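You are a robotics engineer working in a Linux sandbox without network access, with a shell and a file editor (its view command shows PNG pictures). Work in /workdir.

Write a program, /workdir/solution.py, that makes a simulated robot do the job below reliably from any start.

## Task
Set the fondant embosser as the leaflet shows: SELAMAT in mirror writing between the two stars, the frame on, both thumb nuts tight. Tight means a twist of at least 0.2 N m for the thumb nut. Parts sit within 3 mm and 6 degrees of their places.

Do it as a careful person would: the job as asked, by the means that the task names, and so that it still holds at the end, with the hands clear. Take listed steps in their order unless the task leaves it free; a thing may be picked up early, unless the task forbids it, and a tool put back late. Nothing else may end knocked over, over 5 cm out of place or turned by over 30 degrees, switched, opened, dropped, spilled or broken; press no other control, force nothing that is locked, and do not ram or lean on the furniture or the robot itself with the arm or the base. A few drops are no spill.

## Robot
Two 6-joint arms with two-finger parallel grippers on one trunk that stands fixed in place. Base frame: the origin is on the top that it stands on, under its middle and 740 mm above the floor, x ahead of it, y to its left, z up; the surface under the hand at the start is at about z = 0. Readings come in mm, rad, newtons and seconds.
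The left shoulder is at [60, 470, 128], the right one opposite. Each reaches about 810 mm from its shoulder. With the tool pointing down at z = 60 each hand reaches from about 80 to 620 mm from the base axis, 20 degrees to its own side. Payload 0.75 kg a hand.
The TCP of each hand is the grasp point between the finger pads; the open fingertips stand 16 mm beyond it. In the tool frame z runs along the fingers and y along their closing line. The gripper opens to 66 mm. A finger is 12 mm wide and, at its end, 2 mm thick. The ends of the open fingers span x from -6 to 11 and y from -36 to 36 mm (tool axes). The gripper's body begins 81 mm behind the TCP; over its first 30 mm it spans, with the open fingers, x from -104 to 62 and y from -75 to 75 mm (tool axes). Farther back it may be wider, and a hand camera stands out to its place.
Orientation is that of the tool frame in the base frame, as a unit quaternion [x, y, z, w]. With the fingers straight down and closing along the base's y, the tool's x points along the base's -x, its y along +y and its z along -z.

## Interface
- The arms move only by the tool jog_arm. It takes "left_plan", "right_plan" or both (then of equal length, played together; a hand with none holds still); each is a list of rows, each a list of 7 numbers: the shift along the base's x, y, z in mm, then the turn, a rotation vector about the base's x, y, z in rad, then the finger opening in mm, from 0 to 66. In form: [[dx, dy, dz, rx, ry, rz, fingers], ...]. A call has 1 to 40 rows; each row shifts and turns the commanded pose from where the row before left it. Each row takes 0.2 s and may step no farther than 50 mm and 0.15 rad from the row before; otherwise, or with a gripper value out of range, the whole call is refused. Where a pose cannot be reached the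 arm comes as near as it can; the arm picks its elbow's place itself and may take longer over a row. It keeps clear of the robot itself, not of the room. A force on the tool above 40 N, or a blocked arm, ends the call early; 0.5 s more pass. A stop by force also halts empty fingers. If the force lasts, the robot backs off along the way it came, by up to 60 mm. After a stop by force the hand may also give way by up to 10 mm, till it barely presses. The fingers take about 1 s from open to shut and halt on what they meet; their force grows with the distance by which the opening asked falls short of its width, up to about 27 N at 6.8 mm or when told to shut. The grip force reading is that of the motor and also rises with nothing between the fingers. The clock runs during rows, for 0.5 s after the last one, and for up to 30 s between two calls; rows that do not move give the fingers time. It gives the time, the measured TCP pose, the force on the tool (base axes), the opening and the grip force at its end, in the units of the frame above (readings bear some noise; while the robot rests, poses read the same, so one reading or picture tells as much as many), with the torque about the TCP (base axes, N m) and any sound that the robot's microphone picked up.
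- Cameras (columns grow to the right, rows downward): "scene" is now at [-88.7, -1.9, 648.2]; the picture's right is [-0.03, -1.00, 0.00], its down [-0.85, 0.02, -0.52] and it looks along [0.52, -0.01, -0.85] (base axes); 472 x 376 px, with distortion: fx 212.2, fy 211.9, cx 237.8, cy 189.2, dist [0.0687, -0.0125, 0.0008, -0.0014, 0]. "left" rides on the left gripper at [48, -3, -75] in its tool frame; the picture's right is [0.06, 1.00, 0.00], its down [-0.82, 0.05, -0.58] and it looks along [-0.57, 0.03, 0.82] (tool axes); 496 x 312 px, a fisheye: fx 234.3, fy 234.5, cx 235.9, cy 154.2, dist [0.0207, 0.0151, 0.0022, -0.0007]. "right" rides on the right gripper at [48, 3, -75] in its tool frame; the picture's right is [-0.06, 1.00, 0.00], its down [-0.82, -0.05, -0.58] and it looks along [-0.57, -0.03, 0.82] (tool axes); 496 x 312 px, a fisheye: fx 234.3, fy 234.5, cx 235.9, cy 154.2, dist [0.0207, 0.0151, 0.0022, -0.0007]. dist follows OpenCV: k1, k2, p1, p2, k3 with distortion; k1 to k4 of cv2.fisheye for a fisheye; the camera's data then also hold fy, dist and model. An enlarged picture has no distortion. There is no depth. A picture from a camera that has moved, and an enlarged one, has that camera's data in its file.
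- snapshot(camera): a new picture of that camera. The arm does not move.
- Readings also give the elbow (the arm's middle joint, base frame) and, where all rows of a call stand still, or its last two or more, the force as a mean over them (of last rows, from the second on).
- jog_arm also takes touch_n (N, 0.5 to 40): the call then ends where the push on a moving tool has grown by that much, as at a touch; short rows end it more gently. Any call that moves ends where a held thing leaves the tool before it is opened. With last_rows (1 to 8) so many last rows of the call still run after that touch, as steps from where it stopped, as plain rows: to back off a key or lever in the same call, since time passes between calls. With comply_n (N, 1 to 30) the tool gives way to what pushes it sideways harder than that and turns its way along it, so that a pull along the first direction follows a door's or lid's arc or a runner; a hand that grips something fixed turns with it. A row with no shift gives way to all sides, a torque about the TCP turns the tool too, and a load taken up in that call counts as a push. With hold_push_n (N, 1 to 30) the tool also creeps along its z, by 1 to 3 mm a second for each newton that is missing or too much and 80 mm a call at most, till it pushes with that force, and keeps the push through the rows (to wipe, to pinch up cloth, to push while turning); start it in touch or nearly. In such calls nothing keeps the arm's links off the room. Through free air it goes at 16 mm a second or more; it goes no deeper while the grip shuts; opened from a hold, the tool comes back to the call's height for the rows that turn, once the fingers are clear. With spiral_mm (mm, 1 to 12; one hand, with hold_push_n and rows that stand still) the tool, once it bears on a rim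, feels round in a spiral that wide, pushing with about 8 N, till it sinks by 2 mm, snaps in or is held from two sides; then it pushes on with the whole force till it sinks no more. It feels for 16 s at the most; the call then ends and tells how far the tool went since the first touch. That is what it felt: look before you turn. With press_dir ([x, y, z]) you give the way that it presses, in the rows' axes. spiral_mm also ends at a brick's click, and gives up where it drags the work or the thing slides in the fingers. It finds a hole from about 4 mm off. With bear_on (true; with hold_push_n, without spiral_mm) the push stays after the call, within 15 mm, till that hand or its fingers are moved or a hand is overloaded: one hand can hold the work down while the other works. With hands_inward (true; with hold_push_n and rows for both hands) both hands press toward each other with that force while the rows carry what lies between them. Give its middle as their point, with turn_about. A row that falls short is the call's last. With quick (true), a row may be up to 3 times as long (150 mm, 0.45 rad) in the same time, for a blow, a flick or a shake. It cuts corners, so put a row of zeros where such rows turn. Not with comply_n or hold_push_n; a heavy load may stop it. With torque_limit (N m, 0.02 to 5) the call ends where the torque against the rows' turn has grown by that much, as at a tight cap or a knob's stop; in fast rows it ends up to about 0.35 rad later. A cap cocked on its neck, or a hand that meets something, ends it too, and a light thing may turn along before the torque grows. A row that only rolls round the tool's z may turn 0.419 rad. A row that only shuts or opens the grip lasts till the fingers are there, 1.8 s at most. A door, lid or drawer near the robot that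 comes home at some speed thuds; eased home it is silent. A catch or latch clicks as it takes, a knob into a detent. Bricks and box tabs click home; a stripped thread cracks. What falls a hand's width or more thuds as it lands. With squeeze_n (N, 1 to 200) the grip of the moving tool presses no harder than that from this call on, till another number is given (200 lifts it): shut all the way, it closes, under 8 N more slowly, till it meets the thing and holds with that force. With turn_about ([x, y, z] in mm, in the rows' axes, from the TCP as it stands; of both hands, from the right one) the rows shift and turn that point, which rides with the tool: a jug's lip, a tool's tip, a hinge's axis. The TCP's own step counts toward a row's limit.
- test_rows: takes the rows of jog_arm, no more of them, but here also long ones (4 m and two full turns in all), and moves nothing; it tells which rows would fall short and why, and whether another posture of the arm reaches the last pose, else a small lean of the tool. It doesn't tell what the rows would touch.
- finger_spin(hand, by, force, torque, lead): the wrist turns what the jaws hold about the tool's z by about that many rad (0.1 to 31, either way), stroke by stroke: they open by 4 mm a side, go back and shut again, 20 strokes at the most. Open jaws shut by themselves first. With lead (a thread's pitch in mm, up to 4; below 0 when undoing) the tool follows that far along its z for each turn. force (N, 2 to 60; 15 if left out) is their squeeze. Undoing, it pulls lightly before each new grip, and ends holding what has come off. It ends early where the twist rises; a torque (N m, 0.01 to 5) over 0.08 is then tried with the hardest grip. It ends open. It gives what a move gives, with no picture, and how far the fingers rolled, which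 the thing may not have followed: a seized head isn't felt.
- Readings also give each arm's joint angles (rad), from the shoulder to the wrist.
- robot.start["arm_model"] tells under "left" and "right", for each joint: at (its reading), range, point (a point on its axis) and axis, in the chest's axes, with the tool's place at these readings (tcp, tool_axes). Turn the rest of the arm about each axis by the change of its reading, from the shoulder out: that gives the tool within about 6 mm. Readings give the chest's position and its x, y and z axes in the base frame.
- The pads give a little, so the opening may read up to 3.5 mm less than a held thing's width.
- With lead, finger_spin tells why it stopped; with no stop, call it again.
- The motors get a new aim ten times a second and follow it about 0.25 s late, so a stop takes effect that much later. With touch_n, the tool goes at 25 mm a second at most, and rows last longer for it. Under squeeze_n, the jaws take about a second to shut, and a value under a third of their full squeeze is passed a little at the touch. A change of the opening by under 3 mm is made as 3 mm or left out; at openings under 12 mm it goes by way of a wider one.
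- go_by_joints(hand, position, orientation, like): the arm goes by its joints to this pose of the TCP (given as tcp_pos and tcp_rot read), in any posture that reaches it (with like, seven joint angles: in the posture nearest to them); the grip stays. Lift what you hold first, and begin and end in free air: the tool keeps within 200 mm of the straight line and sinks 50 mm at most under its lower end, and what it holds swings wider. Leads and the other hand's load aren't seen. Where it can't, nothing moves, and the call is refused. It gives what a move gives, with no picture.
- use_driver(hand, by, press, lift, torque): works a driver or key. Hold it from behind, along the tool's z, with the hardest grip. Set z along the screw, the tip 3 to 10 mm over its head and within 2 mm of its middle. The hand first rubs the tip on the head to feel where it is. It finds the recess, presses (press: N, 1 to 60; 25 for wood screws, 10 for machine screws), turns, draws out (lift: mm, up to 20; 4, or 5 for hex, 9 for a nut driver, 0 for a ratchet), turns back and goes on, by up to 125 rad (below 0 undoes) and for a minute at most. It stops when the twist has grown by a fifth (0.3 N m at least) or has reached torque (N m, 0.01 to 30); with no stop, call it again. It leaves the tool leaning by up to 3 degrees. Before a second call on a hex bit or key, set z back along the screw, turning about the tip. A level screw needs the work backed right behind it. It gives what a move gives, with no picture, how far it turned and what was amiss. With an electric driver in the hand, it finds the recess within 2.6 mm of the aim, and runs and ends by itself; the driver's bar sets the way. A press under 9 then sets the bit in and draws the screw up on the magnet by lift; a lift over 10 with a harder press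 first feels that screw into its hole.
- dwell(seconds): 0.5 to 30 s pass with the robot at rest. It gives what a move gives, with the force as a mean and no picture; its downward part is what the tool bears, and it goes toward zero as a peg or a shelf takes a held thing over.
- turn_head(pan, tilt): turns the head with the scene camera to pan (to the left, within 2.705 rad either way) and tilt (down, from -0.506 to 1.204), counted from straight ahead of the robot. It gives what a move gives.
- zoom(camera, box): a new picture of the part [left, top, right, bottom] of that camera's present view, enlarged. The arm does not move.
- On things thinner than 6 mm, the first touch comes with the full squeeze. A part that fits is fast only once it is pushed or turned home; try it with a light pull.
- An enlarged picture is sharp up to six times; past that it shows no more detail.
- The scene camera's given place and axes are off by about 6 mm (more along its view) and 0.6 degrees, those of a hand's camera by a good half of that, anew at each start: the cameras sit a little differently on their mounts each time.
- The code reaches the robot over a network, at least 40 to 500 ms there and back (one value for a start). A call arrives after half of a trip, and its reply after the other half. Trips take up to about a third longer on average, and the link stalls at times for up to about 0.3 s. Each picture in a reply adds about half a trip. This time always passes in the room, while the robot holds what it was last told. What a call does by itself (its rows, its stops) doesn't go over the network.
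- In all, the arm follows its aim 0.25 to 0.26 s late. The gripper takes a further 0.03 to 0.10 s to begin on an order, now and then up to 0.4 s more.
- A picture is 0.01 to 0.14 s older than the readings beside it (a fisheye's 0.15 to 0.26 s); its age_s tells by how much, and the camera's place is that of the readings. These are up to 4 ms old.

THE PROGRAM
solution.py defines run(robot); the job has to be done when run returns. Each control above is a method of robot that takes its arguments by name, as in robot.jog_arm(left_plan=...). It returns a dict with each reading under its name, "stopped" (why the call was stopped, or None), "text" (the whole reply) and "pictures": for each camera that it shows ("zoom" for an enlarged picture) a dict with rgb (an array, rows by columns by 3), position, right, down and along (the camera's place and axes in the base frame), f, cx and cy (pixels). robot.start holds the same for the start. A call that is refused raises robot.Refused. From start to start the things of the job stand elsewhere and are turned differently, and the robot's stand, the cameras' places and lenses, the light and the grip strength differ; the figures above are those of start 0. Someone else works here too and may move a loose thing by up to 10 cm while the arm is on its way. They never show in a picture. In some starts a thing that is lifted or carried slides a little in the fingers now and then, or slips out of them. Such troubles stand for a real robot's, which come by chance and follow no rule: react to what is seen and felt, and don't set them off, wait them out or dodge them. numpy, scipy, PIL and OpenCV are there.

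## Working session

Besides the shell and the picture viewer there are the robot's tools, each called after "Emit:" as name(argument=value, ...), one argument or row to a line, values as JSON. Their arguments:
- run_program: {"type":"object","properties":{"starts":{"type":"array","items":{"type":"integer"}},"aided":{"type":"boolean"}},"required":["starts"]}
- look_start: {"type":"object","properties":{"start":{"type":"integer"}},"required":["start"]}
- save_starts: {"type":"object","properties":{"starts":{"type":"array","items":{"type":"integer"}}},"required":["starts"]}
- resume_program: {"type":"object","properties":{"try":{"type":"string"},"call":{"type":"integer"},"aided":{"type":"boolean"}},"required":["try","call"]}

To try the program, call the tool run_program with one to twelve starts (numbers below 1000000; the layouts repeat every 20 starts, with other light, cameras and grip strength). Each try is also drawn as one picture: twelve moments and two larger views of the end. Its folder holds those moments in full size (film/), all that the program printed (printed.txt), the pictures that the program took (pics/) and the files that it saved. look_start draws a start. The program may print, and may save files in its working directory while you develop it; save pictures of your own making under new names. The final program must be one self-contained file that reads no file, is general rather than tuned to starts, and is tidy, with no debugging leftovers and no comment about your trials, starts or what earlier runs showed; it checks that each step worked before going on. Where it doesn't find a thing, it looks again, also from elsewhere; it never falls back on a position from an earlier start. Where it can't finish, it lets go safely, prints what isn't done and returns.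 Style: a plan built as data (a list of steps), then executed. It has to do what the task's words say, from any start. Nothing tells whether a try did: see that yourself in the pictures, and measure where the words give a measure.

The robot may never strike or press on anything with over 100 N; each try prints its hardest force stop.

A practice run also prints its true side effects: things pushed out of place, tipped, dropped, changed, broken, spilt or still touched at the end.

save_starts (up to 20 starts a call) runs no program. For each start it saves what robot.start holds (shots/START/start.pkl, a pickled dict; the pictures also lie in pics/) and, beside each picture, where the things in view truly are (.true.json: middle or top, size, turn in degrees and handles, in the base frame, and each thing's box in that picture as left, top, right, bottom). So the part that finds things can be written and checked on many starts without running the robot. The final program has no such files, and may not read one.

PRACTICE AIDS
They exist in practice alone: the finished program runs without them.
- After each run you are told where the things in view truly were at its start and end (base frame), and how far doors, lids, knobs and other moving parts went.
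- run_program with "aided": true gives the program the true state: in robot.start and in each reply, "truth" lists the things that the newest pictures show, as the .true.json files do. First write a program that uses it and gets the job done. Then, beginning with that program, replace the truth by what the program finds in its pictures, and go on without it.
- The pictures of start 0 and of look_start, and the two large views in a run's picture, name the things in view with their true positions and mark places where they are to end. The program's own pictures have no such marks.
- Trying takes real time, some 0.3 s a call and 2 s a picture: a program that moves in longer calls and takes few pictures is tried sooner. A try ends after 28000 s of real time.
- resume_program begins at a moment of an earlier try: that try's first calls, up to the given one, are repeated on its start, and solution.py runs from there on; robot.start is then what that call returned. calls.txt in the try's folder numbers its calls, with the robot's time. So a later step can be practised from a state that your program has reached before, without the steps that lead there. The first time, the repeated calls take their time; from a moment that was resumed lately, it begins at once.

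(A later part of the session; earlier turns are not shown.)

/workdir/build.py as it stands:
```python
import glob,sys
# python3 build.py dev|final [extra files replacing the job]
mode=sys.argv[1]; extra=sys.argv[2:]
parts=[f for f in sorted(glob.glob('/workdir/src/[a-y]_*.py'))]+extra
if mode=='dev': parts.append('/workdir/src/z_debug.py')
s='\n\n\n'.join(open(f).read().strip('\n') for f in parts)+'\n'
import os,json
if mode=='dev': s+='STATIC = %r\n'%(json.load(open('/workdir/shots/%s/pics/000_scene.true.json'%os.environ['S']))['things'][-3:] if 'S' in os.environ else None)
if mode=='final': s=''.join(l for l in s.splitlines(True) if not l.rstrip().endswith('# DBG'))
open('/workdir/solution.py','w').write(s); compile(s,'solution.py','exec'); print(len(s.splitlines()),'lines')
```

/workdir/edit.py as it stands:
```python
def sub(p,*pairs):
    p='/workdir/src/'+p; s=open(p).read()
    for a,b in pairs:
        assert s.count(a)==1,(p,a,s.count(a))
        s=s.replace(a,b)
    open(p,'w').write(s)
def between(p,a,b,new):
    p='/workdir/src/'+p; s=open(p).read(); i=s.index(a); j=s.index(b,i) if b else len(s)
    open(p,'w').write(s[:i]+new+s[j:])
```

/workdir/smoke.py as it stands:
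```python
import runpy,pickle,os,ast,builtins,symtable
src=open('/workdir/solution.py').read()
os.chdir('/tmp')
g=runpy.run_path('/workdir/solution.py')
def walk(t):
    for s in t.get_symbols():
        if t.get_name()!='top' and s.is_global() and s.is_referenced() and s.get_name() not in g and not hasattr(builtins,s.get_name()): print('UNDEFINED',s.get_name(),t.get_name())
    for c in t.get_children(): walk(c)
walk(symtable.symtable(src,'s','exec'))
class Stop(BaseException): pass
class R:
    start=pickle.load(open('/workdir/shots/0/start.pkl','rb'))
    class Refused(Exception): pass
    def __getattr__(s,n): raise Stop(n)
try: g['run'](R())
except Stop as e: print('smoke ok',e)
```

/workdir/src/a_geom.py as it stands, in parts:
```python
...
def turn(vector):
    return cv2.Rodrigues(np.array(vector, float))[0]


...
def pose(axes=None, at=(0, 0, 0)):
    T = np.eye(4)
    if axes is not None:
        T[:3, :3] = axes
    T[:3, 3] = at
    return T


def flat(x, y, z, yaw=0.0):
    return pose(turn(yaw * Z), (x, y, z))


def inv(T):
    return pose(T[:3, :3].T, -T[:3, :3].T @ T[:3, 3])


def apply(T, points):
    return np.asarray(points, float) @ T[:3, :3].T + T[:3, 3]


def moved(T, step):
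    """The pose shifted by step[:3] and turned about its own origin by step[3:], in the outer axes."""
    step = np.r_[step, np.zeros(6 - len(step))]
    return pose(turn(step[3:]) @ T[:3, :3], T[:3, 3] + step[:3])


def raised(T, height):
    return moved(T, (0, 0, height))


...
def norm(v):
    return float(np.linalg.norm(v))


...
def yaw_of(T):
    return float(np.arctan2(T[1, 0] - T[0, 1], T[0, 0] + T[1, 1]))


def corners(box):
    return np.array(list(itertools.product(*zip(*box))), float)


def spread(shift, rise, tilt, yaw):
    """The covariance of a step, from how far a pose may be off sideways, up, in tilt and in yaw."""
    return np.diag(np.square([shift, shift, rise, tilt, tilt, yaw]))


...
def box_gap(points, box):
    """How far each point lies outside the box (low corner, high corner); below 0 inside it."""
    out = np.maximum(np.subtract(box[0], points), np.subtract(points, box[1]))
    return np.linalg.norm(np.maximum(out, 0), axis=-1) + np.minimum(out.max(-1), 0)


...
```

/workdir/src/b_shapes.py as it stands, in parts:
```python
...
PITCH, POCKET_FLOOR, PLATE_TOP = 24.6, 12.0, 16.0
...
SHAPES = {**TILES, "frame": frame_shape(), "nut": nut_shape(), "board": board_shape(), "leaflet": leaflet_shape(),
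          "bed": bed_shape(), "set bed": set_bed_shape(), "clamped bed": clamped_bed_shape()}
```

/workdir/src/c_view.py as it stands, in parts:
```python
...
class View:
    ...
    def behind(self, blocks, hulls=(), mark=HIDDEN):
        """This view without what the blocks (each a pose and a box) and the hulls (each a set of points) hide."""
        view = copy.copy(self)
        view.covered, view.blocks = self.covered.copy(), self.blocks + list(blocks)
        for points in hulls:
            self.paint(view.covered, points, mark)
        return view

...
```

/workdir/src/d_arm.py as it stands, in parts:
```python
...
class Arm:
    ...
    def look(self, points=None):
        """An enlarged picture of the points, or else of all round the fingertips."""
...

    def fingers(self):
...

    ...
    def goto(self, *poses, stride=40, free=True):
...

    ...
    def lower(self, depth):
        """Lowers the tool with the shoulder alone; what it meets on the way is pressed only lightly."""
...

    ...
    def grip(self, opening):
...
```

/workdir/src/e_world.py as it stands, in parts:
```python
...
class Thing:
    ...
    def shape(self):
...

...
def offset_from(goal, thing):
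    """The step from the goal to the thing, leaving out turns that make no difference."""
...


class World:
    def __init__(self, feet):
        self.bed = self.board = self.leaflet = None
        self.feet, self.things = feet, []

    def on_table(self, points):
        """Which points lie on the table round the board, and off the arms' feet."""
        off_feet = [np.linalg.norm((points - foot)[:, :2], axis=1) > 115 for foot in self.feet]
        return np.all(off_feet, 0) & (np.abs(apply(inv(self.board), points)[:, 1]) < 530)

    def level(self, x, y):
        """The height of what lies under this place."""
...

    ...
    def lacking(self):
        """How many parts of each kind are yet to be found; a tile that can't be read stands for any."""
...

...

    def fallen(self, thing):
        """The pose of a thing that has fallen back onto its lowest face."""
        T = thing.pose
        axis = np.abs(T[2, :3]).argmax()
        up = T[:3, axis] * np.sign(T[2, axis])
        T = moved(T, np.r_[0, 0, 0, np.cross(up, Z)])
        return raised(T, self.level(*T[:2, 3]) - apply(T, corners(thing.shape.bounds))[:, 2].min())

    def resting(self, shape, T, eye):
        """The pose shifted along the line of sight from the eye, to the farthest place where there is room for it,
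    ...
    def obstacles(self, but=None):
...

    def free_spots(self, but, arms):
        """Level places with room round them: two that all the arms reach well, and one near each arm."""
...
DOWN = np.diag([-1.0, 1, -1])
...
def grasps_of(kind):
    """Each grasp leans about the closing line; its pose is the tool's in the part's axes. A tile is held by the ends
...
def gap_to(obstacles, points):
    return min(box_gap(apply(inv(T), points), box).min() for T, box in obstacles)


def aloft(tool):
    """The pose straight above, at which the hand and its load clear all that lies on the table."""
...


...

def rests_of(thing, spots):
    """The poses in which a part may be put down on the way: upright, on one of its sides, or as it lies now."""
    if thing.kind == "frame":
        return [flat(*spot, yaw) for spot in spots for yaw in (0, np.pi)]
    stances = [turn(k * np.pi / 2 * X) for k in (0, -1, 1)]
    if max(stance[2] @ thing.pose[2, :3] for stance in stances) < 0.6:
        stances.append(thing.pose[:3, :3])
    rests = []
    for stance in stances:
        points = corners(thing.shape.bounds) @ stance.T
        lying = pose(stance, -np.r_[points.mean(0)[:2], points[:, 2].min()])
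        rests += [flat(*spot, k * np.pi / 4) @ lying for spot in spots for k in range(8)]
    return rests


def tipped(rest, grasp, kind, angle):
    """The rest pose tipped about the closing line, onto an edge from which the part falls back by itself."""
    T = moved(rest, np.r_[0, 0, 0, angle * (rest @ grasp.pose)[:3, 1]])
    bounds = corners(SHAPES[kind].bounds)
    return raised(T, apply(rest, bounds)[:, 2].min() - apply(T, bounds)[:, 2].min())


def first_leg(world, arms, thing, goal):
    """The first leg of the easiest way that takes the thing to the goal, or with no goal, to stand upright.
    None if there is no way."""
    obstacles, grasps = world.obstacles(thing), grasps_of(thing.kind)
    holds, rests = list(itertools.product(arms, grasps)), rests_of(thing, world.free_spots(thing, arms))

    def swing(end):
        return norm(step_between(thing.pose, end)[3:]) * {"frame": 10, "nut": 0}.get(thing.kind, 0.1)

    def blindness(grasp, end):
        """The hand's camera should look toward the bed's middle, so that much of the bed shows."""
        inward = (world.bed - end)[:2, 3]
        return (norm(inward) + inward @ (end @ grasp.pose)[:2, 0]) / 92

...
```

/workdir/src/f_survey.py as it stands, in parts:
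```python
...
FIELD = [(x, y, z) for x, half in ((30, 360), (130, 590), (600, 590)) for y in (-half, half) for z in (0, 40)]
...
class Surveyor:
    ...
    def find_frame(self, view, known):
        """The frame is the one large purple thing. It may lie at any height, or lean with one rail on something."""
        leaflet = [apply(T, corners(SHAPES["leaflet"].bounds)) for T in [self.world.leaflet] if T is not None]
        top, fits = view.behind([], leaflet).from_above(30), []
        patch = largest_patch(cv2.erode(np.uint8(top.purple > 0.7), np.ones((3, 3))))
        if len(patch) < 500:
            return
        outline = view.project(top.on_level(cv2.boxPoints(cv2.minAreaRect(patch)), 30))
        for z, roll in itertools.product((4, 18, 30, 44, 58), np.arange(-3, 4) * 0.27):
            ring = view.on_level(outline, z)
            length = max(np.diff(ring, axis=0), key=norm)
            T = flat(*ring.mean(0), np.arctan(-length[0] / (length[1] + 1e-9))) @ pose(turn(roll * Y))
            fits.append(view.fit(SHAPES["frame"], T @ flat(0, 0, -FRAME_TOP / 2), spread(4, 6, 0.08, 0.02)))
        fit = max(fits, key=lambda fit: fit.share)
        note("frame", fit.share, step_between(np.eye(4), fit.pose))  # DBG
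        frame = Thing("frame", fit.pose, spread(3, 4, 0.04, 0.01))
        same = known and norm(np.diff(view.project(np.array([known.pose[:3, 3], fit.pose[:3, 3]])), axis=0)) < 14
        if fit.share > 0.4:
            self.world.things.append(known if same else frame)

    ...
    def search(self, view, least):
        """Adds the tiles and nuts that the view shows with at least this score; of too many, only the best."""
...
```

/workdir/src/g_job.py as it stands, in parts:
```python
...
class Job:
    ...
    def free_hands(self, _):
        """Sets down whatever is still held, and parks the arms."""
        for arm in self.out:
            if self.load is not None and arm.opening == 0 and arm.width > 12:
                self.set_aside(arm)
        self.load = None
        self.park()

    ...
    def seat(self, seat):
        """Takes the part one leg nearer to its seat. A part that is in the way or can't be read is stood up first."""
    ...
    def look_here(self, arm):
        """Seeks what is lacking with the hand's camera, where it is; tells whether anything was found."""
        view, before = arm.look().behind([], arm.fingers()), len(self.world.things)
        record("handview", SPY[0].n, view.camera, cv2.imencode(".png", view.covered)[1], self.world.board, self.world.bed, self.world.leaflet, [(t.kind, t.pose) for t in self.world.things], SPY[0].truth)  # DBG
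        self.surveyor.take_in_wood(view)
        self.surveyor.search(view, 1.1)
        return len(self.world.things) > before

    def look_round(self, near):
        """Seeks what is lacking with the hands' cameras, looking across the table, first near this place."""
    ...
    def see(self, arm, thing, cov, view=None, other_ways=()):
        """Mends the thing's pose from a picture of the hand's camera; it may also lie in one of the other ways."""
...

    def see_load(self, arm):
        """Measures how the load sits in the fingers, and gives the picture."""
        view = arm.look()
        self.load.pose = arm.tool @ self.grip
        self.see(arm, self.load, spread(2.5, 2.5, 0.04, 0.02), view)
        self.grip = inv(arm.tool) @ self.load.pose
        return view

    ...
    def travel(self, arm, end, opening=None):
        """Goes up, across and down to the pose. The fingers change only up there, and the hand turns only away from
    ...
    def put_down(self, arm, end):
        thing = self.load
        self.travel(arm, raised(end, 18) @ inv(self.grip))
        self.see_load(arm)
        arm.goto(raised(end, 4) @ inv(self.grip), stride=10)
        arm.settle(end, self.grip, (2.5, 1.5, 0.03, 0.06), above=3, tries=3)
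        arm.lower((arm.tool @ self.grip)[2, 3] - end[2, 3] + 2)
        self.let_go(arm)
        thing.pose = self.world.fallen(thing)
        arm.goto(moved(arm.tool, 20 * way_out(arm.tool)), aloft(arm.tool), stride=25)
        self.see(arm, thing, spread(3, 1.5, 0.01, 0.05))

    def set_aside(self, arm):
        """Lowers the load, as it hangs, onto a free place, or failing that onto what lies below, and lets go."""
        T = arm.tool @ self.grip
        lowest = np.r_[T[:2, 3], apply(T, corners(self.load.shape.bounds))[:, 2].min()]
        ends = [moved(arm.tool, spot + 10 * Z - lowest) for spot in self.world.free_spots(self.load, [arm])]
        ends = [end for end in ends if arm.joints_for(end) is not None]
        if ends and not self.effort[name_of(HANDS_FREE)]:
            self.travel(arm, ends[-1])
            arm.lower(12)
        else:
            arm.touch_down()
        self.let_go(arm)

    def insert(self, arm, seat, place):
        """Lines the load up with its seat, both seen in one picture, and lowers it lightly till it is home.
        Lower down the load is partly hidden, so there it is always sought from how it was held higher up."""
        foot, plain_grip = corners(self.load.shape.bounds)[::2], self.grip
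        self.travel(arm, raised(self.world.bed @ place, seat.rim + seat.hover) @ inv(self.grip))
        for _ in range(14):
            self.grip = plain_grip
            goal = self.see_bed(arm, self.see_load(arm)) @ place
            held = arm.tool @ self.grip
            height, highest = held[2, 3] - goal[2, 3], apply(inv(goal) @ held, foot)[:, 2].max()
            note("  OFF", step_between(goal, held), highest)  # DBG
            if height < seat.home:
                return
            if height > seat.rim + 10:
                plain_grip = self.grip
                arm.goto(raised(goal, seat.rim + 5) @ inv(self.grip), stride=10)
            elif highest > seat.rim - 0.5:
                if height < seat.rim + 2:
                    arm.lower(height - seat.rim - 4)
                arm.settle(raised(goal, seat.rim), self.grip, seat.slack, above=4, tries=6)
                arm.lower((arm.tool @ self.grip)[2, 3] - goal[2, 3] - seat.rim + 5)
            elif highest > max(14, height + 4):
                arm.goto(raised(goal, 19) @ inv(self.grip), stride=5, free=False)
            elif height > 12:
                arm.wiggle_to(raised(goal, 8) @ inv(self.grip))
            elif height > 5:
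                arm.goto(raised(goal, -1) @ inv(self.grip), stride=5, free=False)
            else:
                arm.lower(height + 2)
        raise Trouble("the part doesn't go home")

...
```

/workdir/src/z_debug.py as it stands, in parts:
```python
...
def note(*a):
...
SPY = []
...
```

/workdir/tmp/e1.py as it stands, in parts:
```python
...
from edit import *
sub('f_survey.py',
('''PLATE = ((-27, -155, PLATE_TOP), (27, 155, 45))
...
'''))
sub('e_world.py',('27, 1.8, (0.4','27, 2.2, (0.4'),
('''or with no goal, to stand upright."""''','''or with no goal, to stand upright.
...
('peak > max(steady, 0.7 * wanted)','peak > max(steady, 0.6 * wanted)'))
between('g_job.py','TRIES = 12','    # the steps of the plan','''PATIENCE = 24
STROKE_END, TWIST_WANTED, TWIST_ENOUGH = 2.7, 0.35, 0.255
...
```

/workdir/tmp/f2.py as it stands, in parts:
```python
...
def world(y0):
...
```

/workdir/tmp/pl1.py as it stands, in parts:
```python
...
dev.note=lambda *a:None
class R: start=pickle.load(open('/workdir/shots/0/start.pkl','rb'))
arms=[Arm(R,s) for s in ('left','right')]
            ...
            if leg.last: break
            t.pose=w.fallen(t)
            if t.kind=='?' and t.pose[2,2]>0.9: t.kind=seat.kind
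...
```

```bash
cd /workdir; cat > tmp/ed47.py <<'EOF'
import sys; sys.path.insert(0,'/workdir')
from edit import *
sub('e_world.py',
('''    def fallen(self, thing):
        """The pose of a thing that has fallen back onto its lowest face."""
        T = thing.pose
        axis = np.abs(T[2, :3]).argmax()
        up = T[:3, axis] * np.sign(T[2, axis])
        T = moved(T, np.r_[0, 0, 0, np.cross(up, Z)])
        return raised(T, self.level(*T[:2, 3]) - apply(T, corners(thing.shape.bounds))[:, 2].min())

''',''),
('''class World:
''','''def sole(kind, T):
    """The height of the lowest corner of a part with this pose."""
    return apply(T, corners(SHAPES[kind].bounds))[:, 2].min()


def squaring(T, normal):
    """The turn that lays the nearest face of a part with this pose flat against a plane."""
    face = T[:3, np.abs(normal @ T[:3, :3]).argmax()]
    return np.cross(face, normal) * np.sign(face @ normal)


def fallen(kind, T, level):
    """The pose of a part that has fallen back onto its lowest face, at this level."""
    T = moved(T, (0, 0, 0, *squaring(T, Z)))
    return raised(T, level - sole(kind, T))


class World:
'''),
('''    bounds = corners(SHAPES[kind].bounds)
    return raised(T, apply(rest, bounds)[:, 2].min() - apply(T, bounds)[:, 2].min())
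''','''    return raised(T, sole(kind, rest) - sole(kind, T))
'''),
('''def rests_of(thing, spots):''','''def rests_of(world, arms, thing):'''),
('''    if thing.kind == "frame":
        return [flat(*spot, yaw) for spot in spots for yaw in (0, np.pi)]
''','''    spots = world.free_spots(thing, arms)
    if thing.kind == "frame":
        return [flat(*spot, yaw_of(world.board) + yaw) for spot in spots for yaw in (0, np.pi)]
'''),
('rests_of(thing, world.free_spots(thing, arms))','rests_of(world, arms, thing)'),
)
sub('f_survey.py',('np.arange(-3, 4) * 0.27','np.arange(-4, 5) * 0.27'))
sub('g_job.py',
('arm.opening == 0 and arm.width > 12','arm.opening == 0 and arm.width > 6'),
('''        self.surveyor.search(view, 1.1)
''','''        self.surveyor.search(view, 1.1)
        if self.world.lacking()["frame"]:
            self.surveyor.find_frame(arm.look(FIELD).behind([], arm.fingers()), None)
'''),
('''    def see_load(self, arm):
        """Measures how the load sits in the fingers, and gives the picture."""
        view = arm.look()
        self.load.pose = arm.tool @ self.grip
        self.see(arm, self.load, spread(2.5, 2.5, 0.04, 0.02), view)
''','''    def see_load(self, arm):
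        """Measures how the load sits in the fingers, and gives the picture. Taken askew, it may have turned square."""
        view, askew = arm.look(), squaring(self.grip, Y)
        square = inv(self.grip) @ pose(turn(askew), 12 * Z) @ raised(self.grip, -12)
        self.load.pose = arm.tool @ self.grip
        self.see(arm, self.load, spread(2.5, 2.5, 0.04, 0.02), view, [square] * (norm(askew) > 0.15))
'''),
('raised(end, 18) @ inv(self.grip)','raised(end, 22) @ inv(self.grip)'),
('self.world.fallen(thing)','fallen(thing.kind, thing.pose, sole(thing.kind, end))'),
('apply(T, corners(self.load.shape.bounds))[:, 2].min()]','sole(self.load.kind, T)]'),
('''        Lower down the load is partly hidden, so there it is always sought from how it was held higher up."""
''','''        Lower down the load is partly hidden, so there it is always sought from how it was held higher up.
        Fingertips that stand out below it meet the bed first, so then it is let go that much short."""
'''),
('''            note("  OFF", step''','''            short = max(0, PLATE_TOP - apply(place @ inv(plain_grip), 16 * Z)[2])
            note("  OFF", step'''),
('if height < seat.home:','if height < seat.home + short:'),
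('''            elif height > 5:
                arm.goto(raised(goal, -1) @''','''            elif height > 5 + short:
                arm.goto(raised(goal, short - 1) @'''),
('arm.lower(height + 2)','arm.lower(height - short + 2)'),
)
EOF
python3 tmp/ed47.py; sed -i 's/t.pose=w.fallen(t)/t.pose=fallen(t.kind,t.pose,sole(t.kind,t.pose))/' tmp/pl1.py; cd tmp; nproc; for s in $(ls -d ../runs/045_start* | xargs -n1 basename); do echo $s; done | timeout 550 xargs -P 4 -n1 python3 pl1.py 2>&1 | grep -a "^045\|Error\|Trace"
```

```text
2
045_start124 *:1(1s) T:1(1s) A:1(1s) M:1(1s) A:1(1s) L:1(1s) E:1(1s) S:2(18s) *:1(1s) frame:1(5s) nut:2(18s) nut:1(3s)
045_start125 *:1(1s) T:1(1s) A:1(1s) M:1(1s) A/31:1(1s) L:1(1s) E:1(1s) S:2(30s) *:1(1s) frame:1(5s) nut:2(21s) nut:1(3s)
045_start117 *:1(1s) T:1(1s) A:1(1s) M:1(1s) A:1(1s) L:1(1s) E/88:3(53s) S:1(1s) *:1(1s) frame:1(6s) nut:2(21s) nut:1(4s)
045_start126 *:1(1s) T/91:3(59s) A:1(1s) M:1(1s) A/91:2(13s) L:1(1s) E:1(1s) S:2(34s) *:1(1s) frame:1(6s) nut:2(17s) nut:1(3s)
045_start129 *:1(1s) T:1(0s) A:1(1s) M:1(1s) A:1(1s) L:1(1s) E:1(1s) S:2(23s) *:1(1s) frame:1(6s) nut:2(17s) nut:1(3s)
045_start128 *:1(1s) T/34:1(1s) A:1(1s) M:1(1s) A:1(1s) L:1(1s) E:1(1s) S:2(28s) *:1(1s) frame:1(5s) nut:2(20s) nut:1(3s)
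045_start127 */91:2(23s) T/30:1(1s) A:1(1s) M:1(1s) A:1(1s) L/91:3(45s) E:1(1s) S:2(15s) *:1(2s) frame:1(6s) nut:2(16s) nut:1(3s)
045_start131 *:1(2s) T:1(1s) A:1(1s) M:1(1s) A:1(1s) L:1(1s) E:1(1s) S:2(18s) *:1(1s) frame:1(6s) nut:2(21s) nut:1(3s)
045_start130 *:1(1s) T/92:3(63s) A:1(1s) M:1(1s) A:1(1s) L:1(1s) E:1(1s) S:2(37s) *:1(1s) frame:1(5s) nut:2(20s) nut:1(3s)
045_start137 *:1(1s) T:1(1s) A:1(1s) M:1(1s) A:1(1s) L:1(1s) E/88:3(43s) S:1(1s) *:1(1s) frame:1(4s) nut:2(13s) nut:1(2s)
045_start142 *:1(1s) T:2(13s) A:1(1s) M:1(1s) A:1(1s) L:1(1s) E:1(1s) S:1(1s) *:1(1s) frame:1(4s) nut:2(13s) nut:1(2s)
045_start136 *:1(1s) T:1(1s) A:1(1s) M:1(1s) A:2(16s) L:1(1s) E:3(48s) S:2(23s) *:1(0s) frame:1(2s) nut:2(7s) nut:1(1s)
```

```bash
cd /workdir; cat > tmp/ed47b.py <<'EOF'
import sys; sys.path.insert(0,'/workdir')
from edit import *
sub('e_world.py',
('''    return min(box_gap(apply(inv(T), points), box).min() for T, box in obstacles)
''','''    """How far the points keep from the obstacles, which are given as an array of poses and one of boxes."""
    poses, boxes = obstacles
    return box_gap((points - poses[:, None, :3, 3]) @ poses[:, :3, :3], (boxes[:, :1], boxes[:, 1:])).min()
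'''),
('''    obstacles, grasps = world.obstacles(thing), grasps_of(thing.kind)
    holds, rests = list(itertools.product(arms, grasps)), rests_of(world, arms, thing)
''','''    obstacles = [np.array(column, float) for column in zip(*world.obstacles(thing))]
    holds, rests = list(itertools.product(arms, grasps_of(thing.kind))), rests_of(world, arms, thing)
'''))
EOF
python3 tmp/ed47b.py
cat > tmp/job_drop.py <<'EOF'
_insert, _calibrate = Job.insert, Job.calibrate
DROPS, RNG = collections.Counter(), []
HOW_MANY = {"the frame": 3, "the left thumb nut": 1, "the right thumb nut": 1}
def _drop_insert(self, arm, seat, place):
    global MAXCALLS
    MAXCALLS = 2000
    if not RNG: RNG.append(np.random.default_rng(int(1000 * abs(sum(self.robot.start["left_tcp_pos"]) + sum(self.robot.start["pictures"]["scene"]["position"])))))
    if DROPS[seat.name] < HOW_MANY.get(seat.name, 0):
        DROPS[seat.name] += 1
        b = aloft(raised(self.world.bed @ place, seat.rim + seat.hover) @ inv(self.grip))
        if seat.kind == "frame":
            step = (RNG[0].uniform(-8, 85), RNG[0].uniform(-4, 4), 0)
        else:
            step = (arm.tool - b)[:3, 3] * (1, 1, 0) * RNG[0].uniform(0, 0.9)
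        self.travel(arm, moved(b, step))
        note("TESTDROP", seat.name, SPY[0].n, (arm.tool @ self.grip)[:3, 3])
        arm.grip(self.spare); arm.grip(0)
    return _insert(self, arm, seat, place)
def _look_calibrate(self, side):
    _calibrate(self, side)
    arm = self.arms[side]
    frame = next((t for t in self.world.things if t.kind == "frame"), None)
    if frame is None: return
    keep = list(self.world.things)
    for x in (240, 400):
        self.world.things = [t for t in keep if t is not frame]
        s = np.sign(arm.pivots[0][1])
        self.travel(arm, flat(x, s * 190, 170, -s * np.pi / 2) @ pose(DOWN), 66)
        self.look_here(arm)
        note("TESTLOOK", side, x, SPY[0].n, [offset_from(frame.pose, t) for t in self.world.things if t.kind == "frame"])
    self.world.things = keep
Job.insert, Job.calibrate = _drop_insert, _look_calibrate
EOF
cd tmp; python3 pl1.py 045_start126 | grep -a ^045; cd ..; python3 build.py dev tmp/job_drop.py && python3 smoke.py
```

```text
045_start126 *:1(1s) T/91:3(24s) A:1(0s) M:1(0s) A/91:2(4s) L:1(0s) E:1(0s) S:2(12s) *:1(0s) frame:1(2s) nut:2(7s) nut:1(1s)
1979 lines
calls 0 pictures 0 cpu 0
smoke ok jog_arm
```

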